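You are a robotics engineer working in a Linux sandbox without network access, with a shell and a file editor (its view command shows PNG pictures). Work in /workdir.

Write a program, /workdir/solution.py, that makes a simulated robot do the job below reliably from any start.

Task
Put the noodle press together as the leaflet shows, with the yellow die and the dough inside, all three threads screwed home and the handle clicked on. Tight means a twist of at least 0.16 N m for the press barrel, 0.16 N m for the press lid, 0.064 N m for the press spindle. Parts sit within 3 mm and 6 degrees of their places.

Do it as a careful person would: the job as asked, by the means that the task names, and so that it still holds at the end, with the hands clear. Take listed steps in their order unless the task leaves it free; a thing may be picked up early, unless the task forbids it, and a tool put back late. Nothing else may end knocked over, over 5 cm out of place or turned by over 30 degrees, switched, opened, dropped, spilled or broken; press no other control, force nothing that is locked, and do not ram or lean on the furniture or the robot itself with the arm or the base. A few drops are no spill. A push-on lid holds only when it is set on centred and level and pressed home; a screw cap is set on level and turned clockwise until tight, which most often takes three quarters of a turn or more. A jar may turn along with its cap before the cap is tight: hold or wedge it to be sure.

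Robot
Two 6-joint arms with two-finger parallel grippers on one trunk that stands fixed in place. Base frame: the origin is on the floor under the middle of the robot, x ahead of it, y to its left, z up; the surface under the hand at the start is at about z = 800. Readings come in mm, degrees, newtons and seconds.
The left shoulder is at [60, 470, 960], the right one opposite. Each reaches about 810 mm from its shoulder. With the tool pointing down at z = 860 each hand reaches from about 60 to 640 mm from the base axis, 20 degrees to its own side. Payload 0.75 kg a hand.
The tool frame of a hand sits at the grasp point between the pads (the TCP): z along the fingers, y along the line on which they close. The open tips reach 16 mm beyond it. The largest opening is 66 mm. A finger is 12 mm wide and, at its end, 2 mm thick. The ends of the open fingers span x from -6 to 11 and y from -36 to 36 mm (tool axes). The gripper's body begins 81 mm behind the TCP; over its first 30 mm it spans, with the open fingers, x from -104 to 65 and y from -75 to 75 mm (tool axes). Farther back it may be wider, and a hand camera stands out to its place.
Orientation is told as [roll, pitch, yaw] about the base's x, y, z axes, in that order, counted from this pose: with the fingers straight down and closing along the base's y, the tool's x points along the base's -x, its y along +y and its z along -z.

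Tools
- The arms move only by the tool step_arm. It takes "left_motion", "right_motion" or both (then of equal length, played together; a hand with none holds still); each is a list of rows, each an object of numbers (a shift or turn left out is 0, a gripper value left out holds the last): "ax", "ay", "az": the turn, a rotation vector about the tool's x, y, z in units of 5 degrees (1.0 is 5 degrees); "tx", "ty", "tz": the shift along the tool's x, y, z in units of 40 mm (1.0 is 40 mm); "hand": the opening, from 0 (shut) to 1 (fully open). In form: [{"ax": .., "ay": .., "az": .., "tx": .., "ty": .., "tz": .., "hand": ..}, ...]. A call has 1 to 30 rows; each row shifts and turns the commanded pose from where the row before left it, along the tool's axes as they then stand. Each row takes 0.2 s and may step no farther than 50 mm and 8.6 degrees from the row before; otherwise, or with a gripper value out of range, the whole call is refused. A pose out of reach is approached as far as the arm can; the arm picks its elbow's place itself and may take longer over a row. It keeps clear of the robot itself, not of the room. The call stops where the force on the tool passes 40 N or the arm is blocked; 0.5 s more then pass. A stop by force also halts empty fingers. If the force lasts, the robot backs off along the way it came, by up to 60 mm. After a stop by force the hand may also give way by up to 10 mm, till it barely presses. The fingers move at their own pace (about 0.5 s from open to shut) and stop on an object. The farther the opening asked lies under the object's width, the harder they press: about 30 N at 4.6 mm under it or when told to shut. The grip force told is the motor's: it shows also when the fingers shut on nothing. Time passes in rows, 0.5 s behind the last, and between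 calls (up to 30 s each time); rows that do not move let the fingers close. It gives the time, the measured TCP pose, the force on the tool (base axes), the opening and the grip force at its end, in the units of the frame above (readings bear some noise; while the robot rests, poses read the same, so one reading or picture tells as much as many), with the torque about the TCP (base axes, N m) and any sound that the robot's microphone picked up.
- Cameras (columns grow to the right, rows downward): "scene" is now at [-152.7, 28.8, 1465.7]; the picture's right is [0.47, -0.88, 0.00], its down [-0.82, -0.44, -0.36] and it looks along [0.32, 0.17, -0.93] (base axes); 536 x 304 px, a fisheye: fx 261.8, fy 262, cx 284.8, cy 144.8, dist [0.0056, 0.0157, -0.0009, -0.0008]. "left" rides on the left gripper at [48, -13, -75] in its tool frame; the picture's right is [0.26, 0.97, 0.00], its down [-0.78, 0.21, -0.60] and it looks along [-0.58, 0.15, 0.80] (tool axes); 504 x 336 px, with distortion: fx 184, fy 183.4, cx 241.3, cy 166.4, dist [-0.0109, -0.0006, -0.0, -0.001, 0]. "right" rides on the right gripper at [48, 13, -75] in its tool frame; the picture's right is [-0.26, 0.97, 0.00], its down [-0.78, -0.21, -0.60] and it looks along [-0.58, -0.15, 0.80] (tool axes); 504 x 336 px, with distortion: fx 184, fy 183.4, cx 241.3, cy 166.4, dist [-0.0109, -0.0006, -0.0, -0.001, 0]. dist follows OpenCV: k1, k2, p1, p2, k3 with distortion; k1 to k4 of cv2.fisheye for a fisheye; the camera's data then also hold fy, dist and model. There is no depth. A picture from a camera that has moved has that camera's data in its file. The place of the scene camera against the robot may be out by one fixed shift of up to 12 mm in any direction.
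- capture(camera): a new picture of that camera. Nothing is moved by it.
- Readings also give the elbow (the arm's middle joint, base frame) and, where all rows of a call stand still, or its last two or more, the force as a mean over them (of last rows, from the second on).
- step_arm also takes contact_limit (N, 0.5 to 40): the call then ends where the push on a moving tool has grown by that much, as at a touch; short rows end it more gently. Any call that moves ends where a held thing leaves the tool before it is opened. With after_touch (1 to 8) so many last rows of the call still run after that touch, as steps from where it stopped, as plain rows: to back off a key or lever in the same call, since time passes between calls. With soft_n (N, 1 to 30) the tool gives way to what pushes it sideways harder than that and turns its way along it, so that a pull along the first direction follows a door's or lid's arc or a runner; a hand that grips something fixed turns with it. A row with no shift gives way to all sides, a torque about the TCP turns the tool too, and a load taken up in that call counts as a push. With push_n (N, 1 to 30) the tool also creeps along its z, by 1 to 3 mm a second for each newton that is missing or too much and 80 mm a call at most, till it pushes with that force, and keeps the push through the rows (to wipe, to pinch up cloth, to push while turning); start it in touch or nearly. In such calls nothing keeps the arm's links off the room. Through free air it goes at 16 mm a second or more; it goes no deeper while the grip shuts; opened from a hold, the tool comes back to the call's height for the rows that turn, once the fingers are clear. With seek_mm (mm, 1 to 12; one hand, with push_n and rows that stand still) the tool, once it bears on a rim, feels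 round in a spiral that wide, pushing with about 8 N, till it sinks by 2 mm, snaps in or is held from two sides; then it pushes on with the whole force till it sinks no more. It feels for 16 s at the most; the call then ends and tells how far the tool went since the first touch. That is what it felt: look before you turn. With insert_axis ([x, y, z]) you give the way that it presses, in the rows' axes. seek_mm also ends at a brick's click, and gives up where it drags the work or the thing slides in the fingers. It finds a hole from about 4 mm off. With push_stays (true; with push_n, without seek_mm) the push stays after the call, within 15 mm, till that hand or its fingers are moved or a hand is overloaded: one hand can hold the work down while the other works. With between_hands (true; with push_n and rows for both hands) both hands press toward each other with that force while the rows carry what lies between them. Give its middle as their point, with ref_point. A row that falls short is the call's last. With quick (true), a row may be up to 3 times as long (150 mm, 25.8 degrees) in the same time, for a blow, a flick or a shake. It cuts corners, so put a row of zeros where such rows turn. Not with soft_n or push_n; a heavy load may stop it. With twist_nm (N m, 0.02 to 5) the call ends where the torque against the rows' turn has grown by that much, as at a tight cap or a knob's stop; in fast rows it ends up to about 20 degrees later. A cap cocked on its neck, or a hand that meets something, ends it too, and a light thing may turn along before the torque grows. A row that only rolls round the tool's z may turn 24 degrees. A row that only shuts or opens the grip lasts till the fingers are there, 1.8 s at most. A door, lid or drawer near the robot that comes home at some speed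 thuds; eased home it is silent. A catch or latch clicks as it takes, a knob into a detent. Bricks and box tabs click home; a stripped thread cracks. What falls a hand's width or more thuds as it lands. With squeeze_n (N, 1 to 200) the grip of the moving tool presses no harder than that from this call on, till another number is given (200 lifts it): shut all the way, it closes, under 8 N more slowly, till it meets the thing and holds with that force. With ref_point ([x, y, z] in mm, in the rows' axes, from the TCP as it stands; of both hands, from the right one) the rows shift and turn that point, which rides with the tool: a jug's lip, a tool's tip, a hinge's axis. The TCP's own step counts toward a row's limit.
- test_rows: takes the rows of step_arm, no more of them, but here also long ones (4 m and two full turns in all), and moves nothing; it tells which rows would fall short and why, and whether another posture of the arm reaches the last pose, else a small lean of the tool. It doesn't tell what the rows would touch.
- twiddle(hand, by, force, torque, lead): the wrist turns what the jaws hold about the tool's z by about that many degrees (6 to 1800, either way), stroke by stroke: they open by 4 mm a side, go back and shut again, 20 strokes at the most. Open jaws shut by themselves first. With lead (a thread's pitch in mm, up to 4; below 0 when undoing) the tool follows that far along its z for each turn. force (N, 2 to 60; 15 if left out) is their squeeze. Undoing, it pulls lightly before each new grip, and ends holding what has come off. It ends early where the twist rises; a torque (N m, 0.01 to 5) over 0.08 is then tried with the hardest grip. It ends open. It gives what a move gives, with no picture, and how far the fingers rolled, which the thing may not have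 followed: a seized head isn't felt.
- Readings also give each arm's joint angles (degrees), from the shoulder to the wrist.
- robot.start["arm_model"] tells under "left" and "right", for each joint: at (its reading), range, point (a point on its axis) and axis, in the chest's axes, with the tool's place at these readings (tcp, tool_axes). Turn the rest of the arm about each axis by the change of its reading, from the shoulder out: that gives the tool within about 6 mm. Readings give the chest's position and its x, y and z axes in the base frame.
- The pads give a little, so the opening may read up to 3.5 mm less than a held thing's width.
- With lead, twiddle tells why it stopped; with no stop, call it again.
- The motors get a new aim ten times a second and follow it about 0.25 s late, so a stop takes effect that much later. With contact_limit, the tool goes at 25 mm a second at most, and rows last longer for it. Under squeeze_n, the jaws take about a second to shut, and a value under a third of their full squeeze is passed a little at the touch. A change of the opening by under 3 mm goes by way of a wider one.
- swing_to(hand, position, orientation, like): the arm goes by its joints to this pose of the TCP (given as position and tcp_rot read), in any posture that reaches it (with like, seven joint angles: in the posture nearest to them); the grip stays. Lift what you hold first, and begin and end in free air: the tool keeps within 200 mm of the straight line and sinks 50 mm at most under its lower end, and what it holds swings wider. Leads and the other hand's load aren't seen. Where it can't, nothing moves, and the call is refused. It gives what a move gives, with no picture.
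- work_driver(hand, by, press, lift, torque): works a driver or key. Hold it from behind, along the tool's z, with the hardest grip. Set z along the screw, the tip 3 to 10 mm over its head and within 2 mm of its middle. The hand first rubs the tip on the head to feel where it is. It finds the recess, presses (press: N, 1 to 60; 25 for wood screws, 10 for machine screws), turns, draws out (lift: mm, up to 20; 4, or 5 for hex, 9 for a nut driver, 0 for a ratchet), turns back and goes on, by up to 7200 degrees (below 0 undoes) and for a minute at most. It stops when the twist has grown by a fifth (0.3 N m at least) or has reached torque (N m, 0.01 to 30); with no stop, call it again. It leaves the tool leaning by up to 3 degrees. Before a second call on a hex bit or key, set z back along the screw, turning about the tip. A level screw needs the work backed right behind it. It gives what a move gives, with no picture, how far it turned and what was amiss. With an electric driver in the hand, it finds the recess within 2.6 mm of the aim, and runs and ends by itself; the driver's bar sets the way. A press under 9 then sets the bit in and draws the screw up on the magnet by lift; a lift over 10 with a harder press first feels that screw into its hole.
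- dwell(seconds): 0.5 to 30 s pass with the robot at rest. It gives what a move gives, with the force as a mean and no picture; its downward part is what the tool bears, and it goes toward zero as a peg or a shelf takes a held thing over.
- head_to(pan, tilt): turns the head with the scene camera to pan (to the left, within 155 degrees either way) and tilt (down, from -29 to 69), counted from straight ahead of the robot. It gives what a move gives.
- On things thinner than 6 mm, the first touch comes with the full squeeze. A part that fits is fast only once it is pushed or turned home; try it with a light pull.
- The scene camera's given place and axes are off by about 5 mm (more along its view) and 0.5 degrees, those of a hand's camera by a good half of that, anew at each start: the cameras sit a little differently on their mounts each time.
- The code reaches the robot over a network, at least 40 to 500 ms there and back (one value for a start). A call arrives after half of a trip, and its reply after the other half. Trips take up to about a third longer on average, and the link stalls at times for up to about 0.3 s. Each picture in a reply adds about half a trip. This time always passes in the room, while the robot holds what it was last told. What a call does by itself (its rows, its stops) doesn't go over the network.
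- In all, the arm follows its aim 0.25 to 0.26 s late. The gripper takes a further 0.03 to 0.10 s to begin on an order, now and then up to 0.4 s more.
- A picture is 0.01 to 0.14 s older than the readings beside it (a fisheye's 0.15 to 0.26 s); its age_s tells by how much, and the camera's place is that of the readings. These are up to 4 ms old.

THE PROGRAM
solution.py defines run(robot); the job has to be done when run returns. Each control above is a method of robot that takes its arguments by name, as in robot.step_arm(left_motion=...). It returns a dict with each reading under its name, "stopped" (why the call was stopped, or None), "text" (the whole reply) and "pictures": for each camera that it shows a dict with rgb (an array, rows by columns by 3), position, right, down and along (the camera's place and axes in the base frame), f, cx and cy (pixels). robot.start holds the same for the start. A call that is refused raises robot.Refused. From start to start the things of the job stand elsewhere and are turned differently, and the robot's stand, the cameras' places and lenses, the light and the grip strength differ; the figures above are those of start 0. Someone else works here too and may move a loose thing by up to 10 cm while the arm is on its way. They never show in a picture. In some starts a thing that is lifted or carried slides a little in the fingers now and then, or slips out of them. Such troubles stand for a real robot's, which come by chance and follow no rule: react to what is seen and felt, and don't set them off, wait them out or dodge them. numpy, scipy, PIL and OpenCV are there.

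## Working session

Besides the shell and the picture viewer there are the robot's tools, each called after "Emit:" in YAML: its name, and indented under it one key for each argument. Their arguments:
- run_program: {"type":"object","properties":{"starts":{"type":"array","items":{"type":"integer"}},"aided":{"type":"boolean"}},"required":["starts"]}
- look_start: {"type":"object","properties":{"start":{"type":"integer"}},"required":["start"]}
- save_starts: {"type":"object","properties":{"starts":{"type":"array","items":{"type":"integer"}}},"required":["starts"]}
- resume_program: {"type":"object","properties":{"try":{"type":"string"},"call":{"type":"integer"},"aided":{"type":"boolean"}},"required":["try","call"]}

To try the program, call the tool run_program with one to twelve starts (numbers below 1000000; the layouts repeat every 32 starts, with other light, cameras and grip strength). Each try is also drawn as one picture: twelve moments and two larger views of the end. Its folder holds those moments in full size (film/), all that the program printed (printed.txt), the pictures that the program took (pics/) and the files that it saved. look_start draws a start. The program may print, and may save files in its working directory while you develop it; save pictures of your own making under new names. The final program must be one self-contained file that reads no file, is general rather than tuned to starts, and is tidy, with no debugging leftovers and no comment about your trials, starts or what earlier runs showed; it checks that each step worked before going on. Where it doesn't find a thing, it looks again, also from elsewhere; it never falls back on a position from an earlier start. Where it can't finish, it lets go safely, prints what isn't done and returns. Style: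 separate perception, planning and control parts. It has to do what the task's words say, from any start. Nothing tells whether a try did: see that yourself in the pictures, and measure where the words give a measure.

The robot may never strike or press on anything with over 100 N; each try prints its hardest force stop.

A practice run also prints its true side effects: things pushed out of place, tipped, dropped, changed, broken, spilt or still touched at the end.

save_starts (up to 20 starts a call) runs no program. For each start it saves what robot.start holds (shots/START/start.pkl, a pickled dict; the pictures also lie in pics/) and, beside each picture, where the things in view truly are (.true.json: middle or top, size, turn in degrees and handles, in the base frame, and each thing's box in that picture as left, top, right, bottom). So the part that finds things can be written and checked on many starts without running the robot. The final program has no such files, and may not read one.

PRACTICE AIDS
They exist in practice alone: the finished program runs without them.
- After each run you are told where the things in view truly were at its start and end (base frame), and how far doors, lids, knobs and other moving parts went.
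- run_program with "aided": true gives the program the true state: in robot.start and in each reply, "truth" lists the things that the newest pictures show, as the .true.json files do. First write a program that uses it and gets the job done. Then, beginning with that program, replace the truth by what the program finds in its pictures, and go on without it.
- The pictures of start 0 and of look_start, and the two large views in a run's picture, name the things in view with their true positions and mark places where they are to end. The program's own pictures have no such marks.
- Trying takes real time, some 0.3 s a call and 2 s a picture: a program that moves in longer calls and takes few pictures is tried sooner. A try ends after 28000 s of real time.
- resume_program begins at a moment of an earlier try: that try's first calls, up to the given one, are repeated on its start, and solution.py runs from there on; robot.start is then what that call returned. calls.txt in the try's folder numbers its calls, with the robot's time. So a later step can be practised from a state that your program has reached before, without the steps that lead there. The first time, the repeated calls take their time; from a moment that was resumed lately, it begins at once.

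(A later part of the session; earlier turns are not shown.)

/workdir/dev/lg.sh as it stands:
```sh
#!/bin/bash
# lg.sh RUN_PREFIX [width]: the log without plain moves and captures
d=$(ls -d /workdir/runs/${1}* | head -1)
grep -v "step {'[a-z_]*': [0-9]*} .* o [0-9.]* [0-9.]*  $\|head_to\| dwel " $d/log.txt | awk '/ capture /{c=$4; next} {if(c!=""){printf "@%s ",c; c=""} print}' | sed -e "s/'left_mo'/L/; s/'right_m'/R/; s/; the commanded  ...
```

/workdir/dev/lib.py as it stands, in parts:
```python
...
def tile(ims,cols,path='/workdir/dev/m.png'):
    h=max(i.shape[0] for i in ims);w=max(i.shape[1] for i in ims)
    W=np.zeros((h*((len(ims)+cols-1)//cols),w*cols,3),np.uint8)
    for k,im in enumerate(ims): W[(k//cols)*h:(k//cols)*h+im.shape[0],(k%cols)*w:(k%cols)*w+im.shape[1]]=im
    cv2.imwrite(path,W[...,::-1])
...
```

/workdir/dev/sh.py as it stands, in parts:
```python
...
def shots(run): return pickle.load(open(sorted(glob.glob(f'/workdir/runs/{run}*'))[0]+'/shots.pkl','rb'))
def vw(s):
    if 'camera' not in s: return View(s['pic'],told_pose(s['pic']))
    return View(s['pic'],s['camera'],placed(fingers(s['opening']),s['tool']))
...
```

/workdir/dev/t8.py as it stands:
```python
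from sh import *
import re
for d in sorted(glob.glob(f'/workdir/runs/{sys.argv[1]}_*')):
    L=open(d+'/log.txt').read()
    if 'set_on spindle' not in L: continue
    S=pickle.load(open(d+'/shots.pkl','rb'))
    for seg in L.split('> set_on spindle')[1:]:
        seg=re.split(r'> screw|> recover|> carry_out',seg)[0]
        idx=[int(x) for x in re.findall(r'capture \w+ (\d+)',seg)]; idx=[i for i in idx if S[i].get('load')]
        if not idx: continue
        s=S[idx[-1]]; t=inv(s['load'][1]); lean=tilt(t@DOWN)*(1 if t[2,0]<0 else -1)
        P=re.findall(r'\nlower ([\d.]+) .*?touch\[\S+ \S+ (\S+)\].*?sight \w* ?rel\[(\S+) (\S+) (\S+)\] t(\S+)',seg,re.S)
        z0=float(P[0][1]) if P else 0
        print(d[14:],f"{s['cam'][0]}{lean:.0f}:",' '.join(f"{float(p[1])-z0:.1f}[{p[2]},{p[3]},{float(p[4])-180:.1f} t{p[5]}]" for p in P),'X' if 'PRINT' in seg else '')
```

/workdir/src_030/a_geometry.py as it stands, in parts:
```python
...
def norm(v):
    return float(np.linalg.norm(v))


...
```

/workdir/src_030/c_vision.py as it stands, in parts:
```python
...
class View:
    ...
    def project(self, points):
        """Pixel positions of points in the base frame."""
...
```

```bash
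cd /workdir/dev; sed -i 's/sight \\w\* ?rel/sight (?:UNSEEN )?rel/; s/\\nlower (\[\\d.\]+) .\*?touch\\\[\\S+ \\S+ (\\S+)\\\]/\\nlower ([\\d.]+) .*?touch\\[ *\\S+ +\\S+ +(\\S+) *\\]/; s/rel\\\[(\\S+) (\\S+) (\\S+)\\\] t/rel\\[ *(\\S+) +(\\S+) +(\\S+) *\\] t/' t8.py; python3 t8.py 030;  ./lg.sh 030_start24 200 | sed -n '/@23 refine/,/@25/p' | cut -c1-190; OMP_NUM_THREADS=1 python3 sh.py 030_start24 22 23 24 25 
```

```text
030_start1 l15: 0.0[-8.3,-3.3,9.9 t0.9] -2.4[-0.,-0.3,7.8 t0.4] 
030_start19 l18: 0.0[6.8,2.2,8.2 t2.0] -2.2[0.2,-0.6,6.3 t0.2] 
030_start20 l16: 0.0[-5.9,6.3,8.6 t0.4] 64.8[-3.8,-3.,9.6 t1.0] 62.4[0.4,0.9,6.6 t0.4] 
030_start21 l-50: 0.0[-4.9,-5.9,9.9 t0.4] -2.5[-0.8,-0.1,6.7 t1.6] 
030_start23 l-49: 0.0[-5.7,-4.,10.9 t0.8] -2.4[-1.7,1.9,7.3 t0.2] -0.1[2.1,-1.4,10.3 t0.9] -2.6[-2.,2.5,7.5 t1.0] -0.3[3.2,-0.1,11.0 t1.3] 0.0[2.9,-2.1,10.3 t1.8] -0.2[0.9,-4.8,10.0 t1.8] -2.5[-2.6,2.7,7.5 t1.0] 0.3[3.4,0.3,10.8 t0.7] -2.0[-2.3,1.2,7.1 t0.5] X
030_start23 l-42: 0.0[-6.1,-5.7,9.1 t0.9] -2.3[0.1,-0.2,6.2 t1.2] 
030_start26 l-90: 0.0[7.8,-5.5,8.7 t0.9] -2.5[0.8,1.3,5.6 t0.3] 
030_start28 r-57: 0.0[4.5,-2.8,8.7 t3.2] 0.0[-0.2,-0.1,6.4 t0.3] -2.7[1.7,0.9,5.6 t1.3] 
030_start29 l15: 0.0[5.5,-7.4,7.9 t1.3] -2.3[-0.1,-0.6,6.5 t1.2] 
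030_start5 l-50: 0.0[-3.8,-6.8,9.1 t2.4] -2.6[-1.3,-0.9,4.8 t0.7] 
030_start7 l16: 0.0[5.6,-3.9,8.9 t1.0] -2.5[1.,1.2,7.5 t0.7] 
@23 refine pick n1 s0.99 sh1.00 d[0.1 0.1 -0.1 0.4 -2.6 0] 
refine pick n3 s0.99 sh1.00 d[0.2 0 -0.2 0.3 -1 0] 
 #58 179.7 step {L: 6 contact: 6} [326.7 119.9 833.9] [1.2 1.7 -31.1] F [0.6 0.2 1.7] T [0.1 0.06 -0.03] o 62 0.1 
 #59 180.9 step {L: 2 contact: 6} [328.4 120.1 828.8] [1.1 1.2 -31.2] F [0.6 -0.2 1.8] T [0.1 0.1 0] o 62 0.1 
 #60 182.1 step {L: 2 contact: 6} [326.7 121 825] [1.1 1.2 -31.1] F [0.8 -0.7 2.3] T [0.1 0.07 -0.01] o 62 0.1 
approach True [0.7 0.2 -0.1 0.1 -0.2 -0] 
PRINT 184.8 die: the fingers did not close on it as they should
> recover 
> carry_out die t=188.4 cpu=136
dragging now 4.06 stay cpu1.5
@25 examine die r60 s0.96 [404.6 88.3 807.3] t1 T[404 92 808] t0 y-81 z0 cpu1.4
```

View /workdir/dev/m.png

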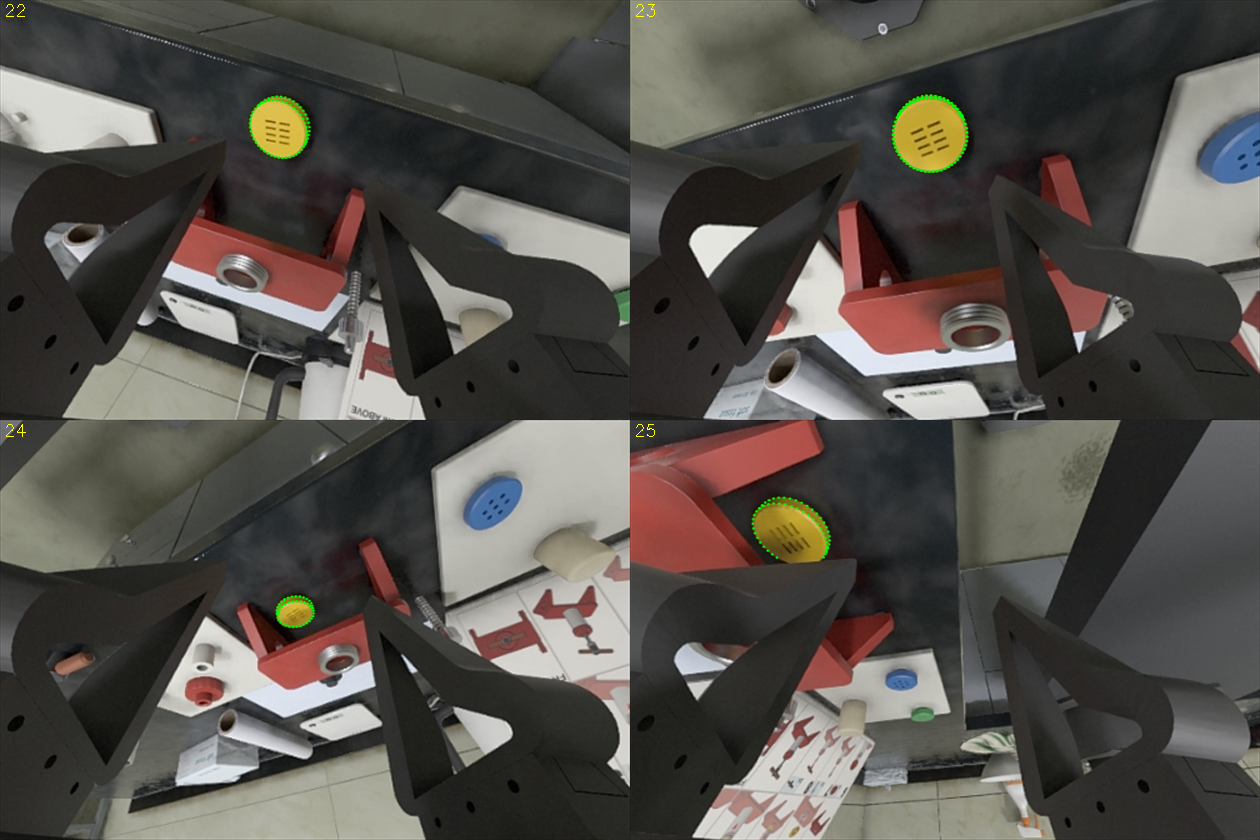

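```bash
cd /workdir/dev; ./lg.sh 030_start20 200 | sed -n '/> set_on spindle/,/> screw/p' | sed -n '8,22p' | cut -c1-170; cat > t9.py <<'EOF'
from sh import *
from t6 import scene_of
run=sys.argv[1]; p=np.array([float(x) for x in sys.argv[2].split(',')]); S=shots(run); ims=[]
for i in map(int,sys.argv[3:]):
    s=S[i]; v=vw(s); uv=v.project(p)
    if not ((uv>-10).all() and (uv<v.size+10).all()): continue
    k=160/(90*v.focal[0]/norm(p-v.eye)); M=np.array([[k,0,160-k*uv[0]],[0,k,160-k*uv[1]]])
    im=cv2.warpAffine((255*(v.rgb/255.)**.7).astype(np.uint8),M,(320,320),flags=cv2.INTER_CUBIC); cv2.putText(im,f'{i} d{norm(p-v.eye):.0f}',(4,16),0,.55,(255,255,0),1); ims.append(im)
tile(ims,4)
EOF
OMP_NUM_THREADS=1 python3 t9.py 030_start27 221,-122,846 $(seq 2 12) $(seq 82 90)
```

```text
sight rel[1.7 -0.1 200.5] t0.5 
 #455 951 step {L: 5 contact: 4} [431.8 76.9 1071.7] [-1.5 -15.8 -50] F [4.5 -4 3.3] T [0.17 0.12 -0.03] o 25.2 23.2 
lower 188.9 (to 180) miss[-0.4 -0.5] touch[429.8 70.6 994.5] 
@114 refit_held spindle s0.69 sh0.93 d[-0.3 -0.1 -0.1 -0.1 0.3 -0] [433.3 77.2 1034.7] t1 T[431 76 1035] t0 y-15 z189 
find_press s0.76 sh0.62 d[-0.1 -0.1 0 0.4 0 -0.1] at[427.8 71.1] y-92.7 T[426 70 841] t0 y-93 z0 
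sight rel[-5.9 6.3 188.6] t0.4 
 #461 958 step {L: 5 contact: 4} [425.2 71.1 1073.2] [-1.2 -15 -50.5] F [-2.5 2.8 -2.4] T [-0.11 -0.04 0.02] o 25.2 22.6 STOP2: touch
bears False z1070.1 
 #463 960.7 step {L: 3 contact: 4} [424.7 71.7 1071.7] [-1.2 -16.3 -50.2] F [-1.3 2 0.3] T [-0.11 0 -0.03] o 25.2 23.7 STOP3: touch
bears True z1070.9 
lower 189.3 (to 180) miss[-2.5 2.1] touch[426.7 70.4 1059.3] 
@115 refit_held spindle s0.71 sh0.91 d[-2.2 -0.2 0.4 -0.1 1.6 0] [424.4 74.6 1035.5] t1 T[423 73 1036] t1 y-15 z190 
find_press s0.76 sh0.65 d[0.2 0 -0.2 0.4 -0.1 -0] at[427.6 71.2] y-92.8 T[426 69 841] t0 y-93 z0 
sight rel[-3.8 -3 189.6] t1 
 #471 968.9 step {L: 5 contact: 4} [425.3 71 1070.7] [-1.2 -16.9 -50.2] F [4.1 -3.7 1.5] T [0.12 0.07 -0.03] o 25.2 23.3 STOP2: touch
```

View /workdir/dev/m.png

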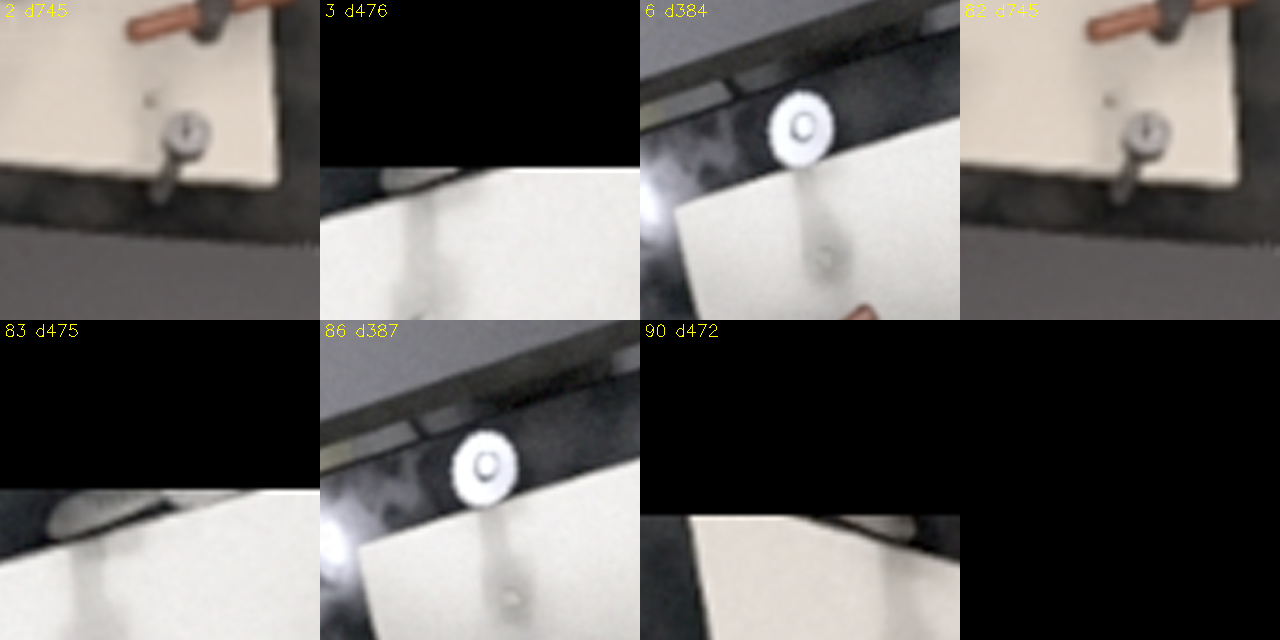

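```bash
cd /workdir/dev; ./lg.sh 030_start20 200 | grep -B8 'PRINT.*\(no way for\|met something\)' | cut -c1-175; ./lg.sh 030_start27 200 | grep -B9 'PRINT.*\(no way for\|met something\)' | cut -c1-175; for r in ../runs/030_*; do echo $(basename $r) $(./l $(basename $r) 150 | grep 'dragging' | grep -v stay | cut -c10-70 | tr '\n' ';'); done
```

```text
@39 refit_held barrel s0.80 sh1.00 d[5 0.9 0.8 0 -4.2 0.8] [432 73.4 929.1] t4 T[429 74 930] t5 y54 z78 
find_press s0.82 sh0.33 d[0.1 -0.1 -1.3 -0.3 -0.5 -0.1] at[430.9 70.6] y-91.1 T[428 70 841] t0 y-91 z0 
sight rel[0.6 0.5 80.1] t3.8 
> release 
@40 find_press s0.87 sh0.52 d[0.3 0.2 0.9 0.3 0.2 -0] at[430.9 70.7] y-91.1 T[428 70 841] t0 y-91 z0 
find_on_press barrel s0.83 sh1.00 [0.9 0.2 77.3] t0.5 T[428 70 929] t0 y54 z79 
> screw barrel t=316 cpu=108
@41 find_press s0.85 sh0.38 d[0.8 0.7 1.4 -0.3 0.3 0.1] at[430.8 70.2] y-91.2 T[428 70 841] t0 y-91 z0 
PRINT 328.6 barrel: there is no way for the arm
--
direct 1.50 left w26 lean15 tool-tilt15 hd-80 cpu4.1
route 5 cpu1.3
@83 refine pick n1 s0.83 sh0.98 d[-1.3 -1.8 -2.3 0 1 0] 
refine pick n3 s0.83 sh1.00 d[-0.1 0 0.2 0 -0.2 -0.1] 
 #308 663.7 step {L: 6 contact: 6} [393.4 -58.9 862] [-0.7 -16.7 -81.5] F [0.7 -1.5 -1] T [-0.05 -0.12 0.03] o 44.4 0 STOP6: touch
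 #309 665.5 step {L: 3 contact: 6} [391.6 -60.7 856.7] [-0.9 -16.6 -81.7] F [2.6 -5.1 0.4] T [0.02 -0.03 0.03] o 44.4 0.1 STOP3: touch
bears True z852.4 
approach False [-0.1 -0.3 -5.7 0.3 0.2 0.2] 
PRINT 667.6 lid: the fingers met something on the way to it
--
find_press s0.76 sh0.44 d[-0.4 0.1 -0.2 -0.1 -0.4 0] at[429.9 72.2] y-91 T[428 70 841] t0 y-91 z0 
sight rel[0.3 -0.6 168.2] t1.9 
> release 
@92 find_press s0.75 sh0.54 d[0 0.5 0 -0.1 -0.3 -0.1] at[429.9 72.3] y-91 T[428 70 841] t0 y-91 z0 
find_on_press lid s0.78 sh0.94 [1.7 -0.7 164.9] t0.9 T[428 70 983] t0 y-163 z167 
> screw lid t=757.3 cpu=163
turning left w26 lean2 tool-tilt2 hd-47 
@93 find_press s0.86 sh0.32 d[1.1 0.8 1.7 -0.2 0.4 -0.1] at[430.2 72.1] y-91 T[428 70 841] t0 y-91 z0 
PRINT 762.1 lid: there is no way for the arm
> recover 
> carry_out lid t=766.5 cpu=163
@94 find_press s0.84 sh0.34 d[0.6 0.2 1.1 -0.2 0.1 0.2] at[430.8 71.9] y-91.1 T[428 70 841] t0 y-91 z0 
find_on_press lid s0.94 sh0.58 [0.7 -2.9 161.4] t2.5 T[428 70 983] t0 y-163 z167 
> screw lid t=766.5 cpu=164
turning left w26 lean2 tool-tilt2 hd-47 
@95 find_press s0.86 sh0.31 d[0.4 0.3 1.7 -0.2 0 -0] at[430.8 71.7] y-91 T[428 70 841] t0 y-91 z0 
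PRINT 770.5 lid: there is no way for the arm
> carry_out lid t=453.6 cpu=185
dragging now 1.04 stay 
@63 examine lid r60 s0.87 [413.4 -114 826.3] t1 T[413 -115 825] t0 y85 z10 cpu1.6
direct 1.43 left w26 lean30 tool-tilt30 hd-68 cpu4.5
@64 refine pick n1 s0.82 sh0.98 d[0.2 2.4 -2.9 0.2 0 -0] 
refine pick n3 s0.86 sh1.00 d[0.3 -0.3 0.7 -0.6 -0.1 0] 
 #235 493.3 step {L: 6 contact: 6} [406.7 -99.7 859.1] [-1.5 29.7 111.5] F [3.5 -4.6 0.1] T [0.03 -0.04 -0.02] o 43.7 0 STOP5: touch
bears True z859 
approach False [-2 1.4 -15.1 -0.3 -0.4 0] 
PRINT 495.1 lid: the fingers met something on the way to it
030_start1
030_start19 now 5.29 by [-32.5 22.5 0] 2.08 left w43.4 lean15 tool-tilt15;
030_start20
030_start21
030_start23 now 4.95 by [-32.5 27.5 0] 1.47 left w43.4 lean15 tool-tilt15;now 3.02 by [-17.5 37.5 0] 0.62 left w51.2 lean0 tool-tilt0 h;now 2.69 by [-32.5 7.5 0] 0.64 left w51.2 lean0 tool-tilt0 hd;now 2.28 by [-27.5 7.5 0] 0.63 left w51.2 lean0 tool-tilt0 hd;
030_start24 now 4.06 by [-62.5 -2.5 0] 0.24 left w43.4 lean0 tool-tilt0 h;
030_start26
030_start27
030_start28 now 2.83 by [-47.5 -7.5 0] 1.06 left w43.4 lean0 tool-tilt0 h;now 1.79 by [2.5 52.5 0] 0.01 left w51.2 lean0 tool-tilt0 hd0;
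030_start29
030_start5 now 4.55 by [-32.5 42.5 0] 1.56 left w43.4 lean0 tool-tilt0 h;
030_start7
```

```bash
cd /workdir; wc -l src/*.py; cat src/g_job.py
```

```text
   281 src/a_geometry.py
   251 src/b_models.py
   487 src/c_vision.py
   203 src/d_scene.py
   463 src/e_planning.py
   374 src/f_control.py
   369 src/g_job.py
  2428 total


# ======================================================================================
# The job
# ======================================================================================

CROSS = np.array([(1, 0), (-1, 0), (0, 1), (0, -1)])


class Job:
    """Goes through the leaflet, checks each step, and tries it again if it failed."""
    ATTEMPTS = 6

    def __init__(self, robot):
        self.robot, self.body = robot, Body(robot)
        self.scene, self.calibration = self.body.scene, self.body.calibration
        self.planner = Planner(self.scene, {side: hand.reach for side, hand in self.body.hands.items()})
        self.done = []
        self.troubled = False

    def work(self):
        if self.attempt("survey", self.body.survey):
            for step in STEPS:
                if not self.attempt(step.part.name, self.carry_out, step):
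                    break
                self.done.append(step)
        self.attempt("clearing the hands", self.let_go)

    def attempt(self, name, action, *arguments):
        """Tries an action till it works; whatever goes wrong, the hands back off before anything else is done."""
        for _ in range(self.ATTEMPTS):
            try:
                if self.troubled:
                    self.troubled = False
                    self.recover()
                action(*arguments)
                return True
            except Exception as trouble:
                print(f"{name}: {trouble}")
                self.troubled = True
        return False

    def recover(self):
        """Notes what was lost from the hands and backs them off."""
        reply = self.robot.dwell(seconds=0.5)
        for side in sorted(self.body.out):
            hand = self.body.hands[side]
            hand.read(reply)
            if hand.load and hand.opening < 3:
                part, where = hand.load.part, hand.tool @ hand.load.pose
                self.scene.places[part], hand.load = shift(z=COUNTER - part.lowest(where)) @ where, None
            if hand.load:
                hand.withdraw(30 * Z)
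            else:
                hand.withdraw(-30 * hand.tool[:3, 2])
                hand.open_to(MAX_OPENING)

    def let_go(self):
        hand = self.body.busy_hand()
        if hand.load:
            self.put_down(hand)
        self.body.park()

    def carry_out(self, step):
        hand = self.body.busy_hand()
        if step.part not in self.scene.fitted:
            if not hand.load:
                self.make_room(step)
                hand = self.fetch(step)
            self.set_on(step, hand)
        self.check_seat(step, hand)
        if step.thread:
            self.screw(step)
        if step.part is HANDLE and not any(hand.snapped for hand in self.body.hands.values()):
            self.click(step)

    # ---- fetching ----

    def fetch(self, step):
        """Gets a part into a hand that can set it on, if need be by way of a better place on the counter."""
        part, searched = step.part, False
        for _ in range(7):
            if part not in self.scene.places:
                self.body.search(part)
            hand = self.body.hand("left" if part.middle(self.scene.places[part])[1] > -20 else "right")
            views = self.body.inspect(hand, part)
            if not views:
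                continue
            cost, grasp, direct = self.planner.fetching(step)
            if cost > 9 and not searched:
                self.body.search(part)
                searched = True
            elif grasp is None:
                raise Trouble("there is no way to grasp it")
            else:
                hand = self.body.hand(grasp.side)
                self.pick(hand, part, grasp, views)
                if direct:
                    return hand
                self.put_down(hand)
        raise Trouble("it does not get into the hand as it should")

    def pick(self, hand, part, grasp, views):
        screens = self.scene.things(part)
        hand.open_to(grasp.opening)
        self.body.reach(hand, grasp.tool @ shift(z=-self.planner.standoff(grasp)))
        view = hand.look()
        near = refine([view], part.solids, grasp.where, (6, 6, 6, 2, 2, 2), (6, 4, 3, 2, 1, 0.8), screens)
        if near.score < part.sure:
            raise Trouble("it is no longer where it was")
        fit = refine(views + [view], part.solids, near.pose, (5, 5, 5, 4, 4, 4), (3, 2, 1.5, 1, 0.8), screens, slack=3)
        grasp.where = levelled(part, fit.pose)
        if not hand.approach(grasp.tool, 4.5 if tilt(grasp.where) < 60 else 6):
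            self.planner.blocked.append(grasp.tool)
            raise Trouble("the fingers met something on the way to it")
        self.close_on(hand, grasp)
        held = inv(hand.tool) @ grasp.where
        hand.load = Load(part, shift(y=-(held @ grasp.grip.tool @ PINCH)[1, 3]) @ held, grasp.grip.width, grasp.where)
        del self.scene.places[part]
        hand.withdraw(50 * Z)
        self.check_load(hand, hand.look())

    def close_on(self, hand, grasp):
        hand.open_to(0)
        if not -5 < hand.opening - grasp.grip.width < 3:
            self.planner.blocked.append(grasp.tool)
            hand.open_to(grasp.opening)
            raise Trouble("the fingers did not close on it as they should")

    def check_load(self, hand, view):
        """Makes sure that the part is still in the hand, and sees how it sits there."""
        if hand.opening < 3:
            raise Trouble("it slipped out of the fingers")
        fit = refit_held(view, hand.load.part, hand.tool, hand.load.pose, self.scene.things())
        if fit.score > 0.25:
            hand.load.pose = fit.pose

    def release(self, hand):
        hand.open_to(hand.load.width + 6)
        hand.load = None
        hand.withdraw(-STANDOFF * hand.tool[:3, 2])

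    def put_down(self, hand):
        load = hand.load
        where = self.planner.resting_place(hand.side, load)
        self.body.reach(hand, shift(z=30) @ where @ inv(load.pose))
        self.check_load(hand, hand.look())
        self.planner.relayed.append((load.part, where[:3, 3]))
        if self.lower(hand, where, 12, -26) < -18:
            raise Trouble("there is nothing to put it down on")
        self.scene.places[load.part] = hand.tool @ load.pose
        self.release(hand)

    def lower(self, hand, where, free, end, within=np.inf):
        """Brings the held part down till it touches, from free to end above a pose, centred over it to within that much.

        Gives how high above that pose it ends.
        """
        def miss():
            return (hand.tool @ hand.load.pose - where)[:3, 3]

        def tool(height):
            return pose(where[:3, 2] * height) @ where @ inv(hand.load.pose)

        for _ in range(4):
            hand.slide(tool(free), 6)
            if norm(np.cross(miss(), where[:3, 2])) < within:
                break
        hand.feel(tool(end), 4)
        if hand.opening < 3:
            raise Trouble("it slipped out of the fingers")
        return miss()[2]

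    # ---- setting on ----

    def sight(self, hand, refit=True):
        """Looks at the press, and at the part in the hand if there is one; gives the press's fit."""
        view = hand.look()
        self.calibration.loosen_stand(0.7, 0.3)
        if hand.load and refit:
            self.check_load(hand, view)
        return self.body.sight_press(hand, view)

    def come_to(self, hand, tool_at):
        """Brings the hand to tool_at(the press's pose), by way of a good look at the press; gives that pose."""
        tool = tool_at(self.scene.stand)
        for outlook in islice(self.planner.outlooks(hand.side, tool, hand.opening, hand.load), 3):
            if self.body.go(hand, hand.reach.joints(outlook)) and (press := self.sight(hand)).score:
                if not np.allclose(outlook, tool):
                    self.body.reach(hand, tool_at(press.pose))
                    press = self.sight(hand)
                return press.pose
        self.body.find_stand()
        raise Trouble("the press is not where it was")

    def line_up(self, step, hand):
        """Holds the part over the press; gives the press's pose and the part's turn against it."""
        load = hand.load
        for _ in range(3):
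            stand, held = self.scene.stand, load.pose
            _, where = self.planner.setting_on(hand.side, step, inv(held), load.width)
            if where is None:
                self.put_down(hand)
                raise Trouble("it cannot be set on the way it is held")
            spin = pose(rotation=inv(stand) @ where)
            seat = self.come_to(hand, lambda press: press @ shift(z=step.hover) @ spin @ inv(load.pose))
            if norm(seat[:3, 3] - stand[:3, 3]) < 12 and angle_between(held[:3, 2], load.pose[:3, 2]) < 8:
                hand.slide(seat @ shift(z=step.rim + 9) @ spin @ inv(load.pose), 8, rest=1)
                return self.sight(hand, refit=not step.inside).pose, spin
        raise Trouble("it does not line up with the press")

    def set_on(self, step, hand):
        seat, spin = self.line_up(step, hand)
        if not (self.find_hole if step.part is SPINDLE else self.insert)(step, hand, seat, spin):
            raise Trouble("it does not go on")
        self.scene.fitted[step.part] = shift(z=step.rest) @ spin
        self.release(hand)

    def probe(self, step, hand, target, aim, end):
        """Lowers the part by touch, aimed ahead of and beside a pose; gives the press's pose and the part's on it."""
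        sideways = unit(hand.tool[:3, 1] * [1, 1, 0])
        self.lower(hand, pose(aim[0] * np.cross(sideways, Z) + aim[1] * sideways) @ target, step.rim + 4, end, 0.9)
        return self.seen_on(step, hand)

    def seen_on(self, step, hand):
        seat = self.sight(hand, refit=not step.inside).pose
        return seat, inv(seat) @ hand.tool @ hand.load.pose

    def insert(self, step, hand, seat, spin):
        """If the part lands on the rim, it is aimed anew, then a little beside, and at last it feels round."""
        lowest = self.planner.lowest_level(step, seat @ spin, inv(hand.load.pose), hand.load.width)
        for attempt, aim in enumerate([(0, 0)] * 2 + (2.5 * CROSS if step.telling else 0 * CROSS[:2]).tolist() + [None, (0, 0)]):
            if aim is None:
                hand.press(4, seek_mm=6)
                seat, where = self.seen_on(step, hand)
            else:
                seat, where = self.probe(step, hand, seat @ spin, aim, lowest - 6 * (lowest <= step.rest))
            if step.has_gone_on(where, attempt):
                if step.inside and where[2, 3] < lowest - 1.5:
                    hand.withdraw((lowest - where[2, 3]) * Z)
                return True
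        return False

    def find_hole(self, step, hand, seat, spin):
        """For a part that goes in too little to see it: it has to get lower than on the rim, which is felt first."""
        def level(q):
            return (self.calibration.tool(hand.side, q) @ PINCH)[2, 3]

        on_rim = None
        for aim in [(0, 8)] + [(0, 0)] * 3 + (1.6 * CROSS).tolist() + [(0, 0)] * 2:
            seat, where = self.probe(step, hand, seat @ spin, aim, step.rest - 7)
            if on_rim is None or level(hand.touch) > level(on_rim) - 1.6:
                on_rim = hand.touch
            elif norm(where[:2, 3]) < 2:
                return True
        return False

    def measure(self, step, hand):
        """The fit of a part on the press, in the stand's frame; if it looks amiss, it is looked at from elsewhere."""
        target, views = apply(self.scene.stand, (step.rim + step.part.height / 3) * Z), []
        for distance in (0, 170, 220):
            view = self.body.view(hand, target, distance, 15 if step.inside else 50, views[1:]) if distance else hand.look()
            if view is not None:
                views.append(view)
                self.calibration.loosen_stand(0.7, 0.5)
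                fit = self.scene.find_on_press(step, view, self.body.sight_press(hand, view).pose)
                if step.holds(fit):
                    break
        return fit

    def check_seat(self, step, hand):
        """Makes sure that a part sits centred and upright on the press; gives its level."""
        fit = self.measure(step, hand)
        if not step.holds(fit):
            self.scene.places[step.part] = self.scene.stand @ fit.pose
            del self.scene.fitted[step.part]
            raise Trouble("it does not sit right on the press")
        self.scene.fitted[step.part] = shift(z=fit.pose[2, 3]) @ turn(Z, heading(fit.pose[:3, 0]))
        return fit.pose[2, 3]

    # ---- fastening ----

    def screw(self, step):
        """Runs a part down its thread till it binds and tightens it slowly; it has to be home by then."""
        part, thread, hand = step.part, step.thread, self.body.hand("left")
        if not (self.turn(step, hand, part.grips[0], 8.4, thread.binding)
                and self.turn(step, hand, thread.wrench, 1, thread.tight)):
            raise Trouble("it does not get tight")
        fit = self.measure(step, hand)
        if (fit.pose if step.holds(fit) else self.scene.fitted[part])[2, 3] > step.home + 2.5:
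            raise Trouble("it binds before it is home")
        self.scene.fitted[part] = shift(z=step.home)
        self.scene.fast.append(part)

    def turn(self, step, hand, grip, pace, twist):
        """Turns a part stroke by stroke, at pace degrees a row; True if it met that twist."""
        grasp = self.planner.turning(step.part, grip)
        if grasp is None:
            raise Trouble("the hand does not get over it to turn it")
        self.reach_round(hand, grasp)
        for _ in range(10):
            self.centre(step, hand, grasp)
            self.close_on(hand, grasp)
            turned = hand.roll(30 * pace, pace, step.thread.pitch, twist_nm=twist)
            bound = "torque" in str(hand.reply["stopped"])
            hand.open_to(grasp.opening)
            grasp.where = shift(z=-step.thread.pitch * turned / 360) @ grasp.where
            self.scene.fitted[step.part] = shift(z=np.clip(grasp.where[2, 3] - COUNTER, step.home, step.rest))
            if bound:
                break
            hand.roll(-turned)
        hand.withdraw(STANDOFF * Z)
        self.calibration.loosen_stand(1.5, 1.5)
        return bound

    def centre(self, step, hand, grasp):
        """Brings the open fingers evenly round a part on its thread."""
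        grasp.where = self.scene.track(step.part, hand.look(), grasp.where)
        if grasp.where is None:
            raise Trouble("it is not between the fingers")
        for _ in range(3):
            if norm(offset(grasp.tool, hand.tool)[:3] / [1, 1, 2]) > 1:
                hand.slide(grasp.tool, 4)

    def click(self, step):
        top = self.scene.stand @ shift(z=self.scene.fitted[HANDLE][2, 3] + HANDLE.height)
        _, (side, tool) = self.planner.pressing(top)
        hand, on_stand = self.body.hand(side), inv(self.scene.stand) @ tool
        hand.open_to(0)
        tool = self.come_to(hand, lambda press: shift(z=25) @ press @ on_stand) @ on_stand
        hand.slide(shift(z=8) @ tool, 8)
        hand.slide(shift(z=-4) @ tool, 4, contact_limit=4)
        for force in (10, 18, 28):
            hand.press(force, rows=8)
            if hand.snapped:
                break
        hand.withdraw(35 * Z)
        hand.open_to(MAX_OPENING)
        if self.check_seat(step, hand) > step.home + 2:
            raise Trouble("it has not clicked on")

    def make_room(self, step):
        """Slides the press to where the arms can work on it, if they can hardly do so where it stands."""
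        handhold = BARREL if BARREL in self.scene.fast else STAND
        plan = step.part in (DIE, DOUGH, PISTON, LID) and self.planner.dragging(handhold)
        if plan:
            grasp, way = plan
            hand = self.body.hand(grasp.side)
            self.reach_round(hand, grasp)
            self.close_on(hand, grasp)
            self.calibration.set_stand(pose(hand.drag(way)) @ self.scene.stand, 5, 4)
            hand.open_to(grasp.opening)
            hand.withdraw(-STANDOFF * hand.tool[:3, 2])
            self.sight(hand)

    def reach_round(self, hand, grasp):
        """Brings the open fingers round a part of the press."""
        hand.open_to(grasp.opening)
        back, on_stand = self.planner.standoff(grasp), inv(self.scene.stand) @ grasp.where
        grasp.where = self.come_to(hand, lambda press: press @ on_stand @ grasp.grip.tool @ shift(z=-back)) @ on_stand
        if not hand.approach(grasp.tool):
            raise Trouble("the fingers met something on the way to it")


def run(robot):
    job = Job(robot)
    job.work()
    missing = [step.part.name for step in STEPS if step not in job.done]
    print("Not done: " + ", ".join(missing) if missing else "The press is put together.")
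```

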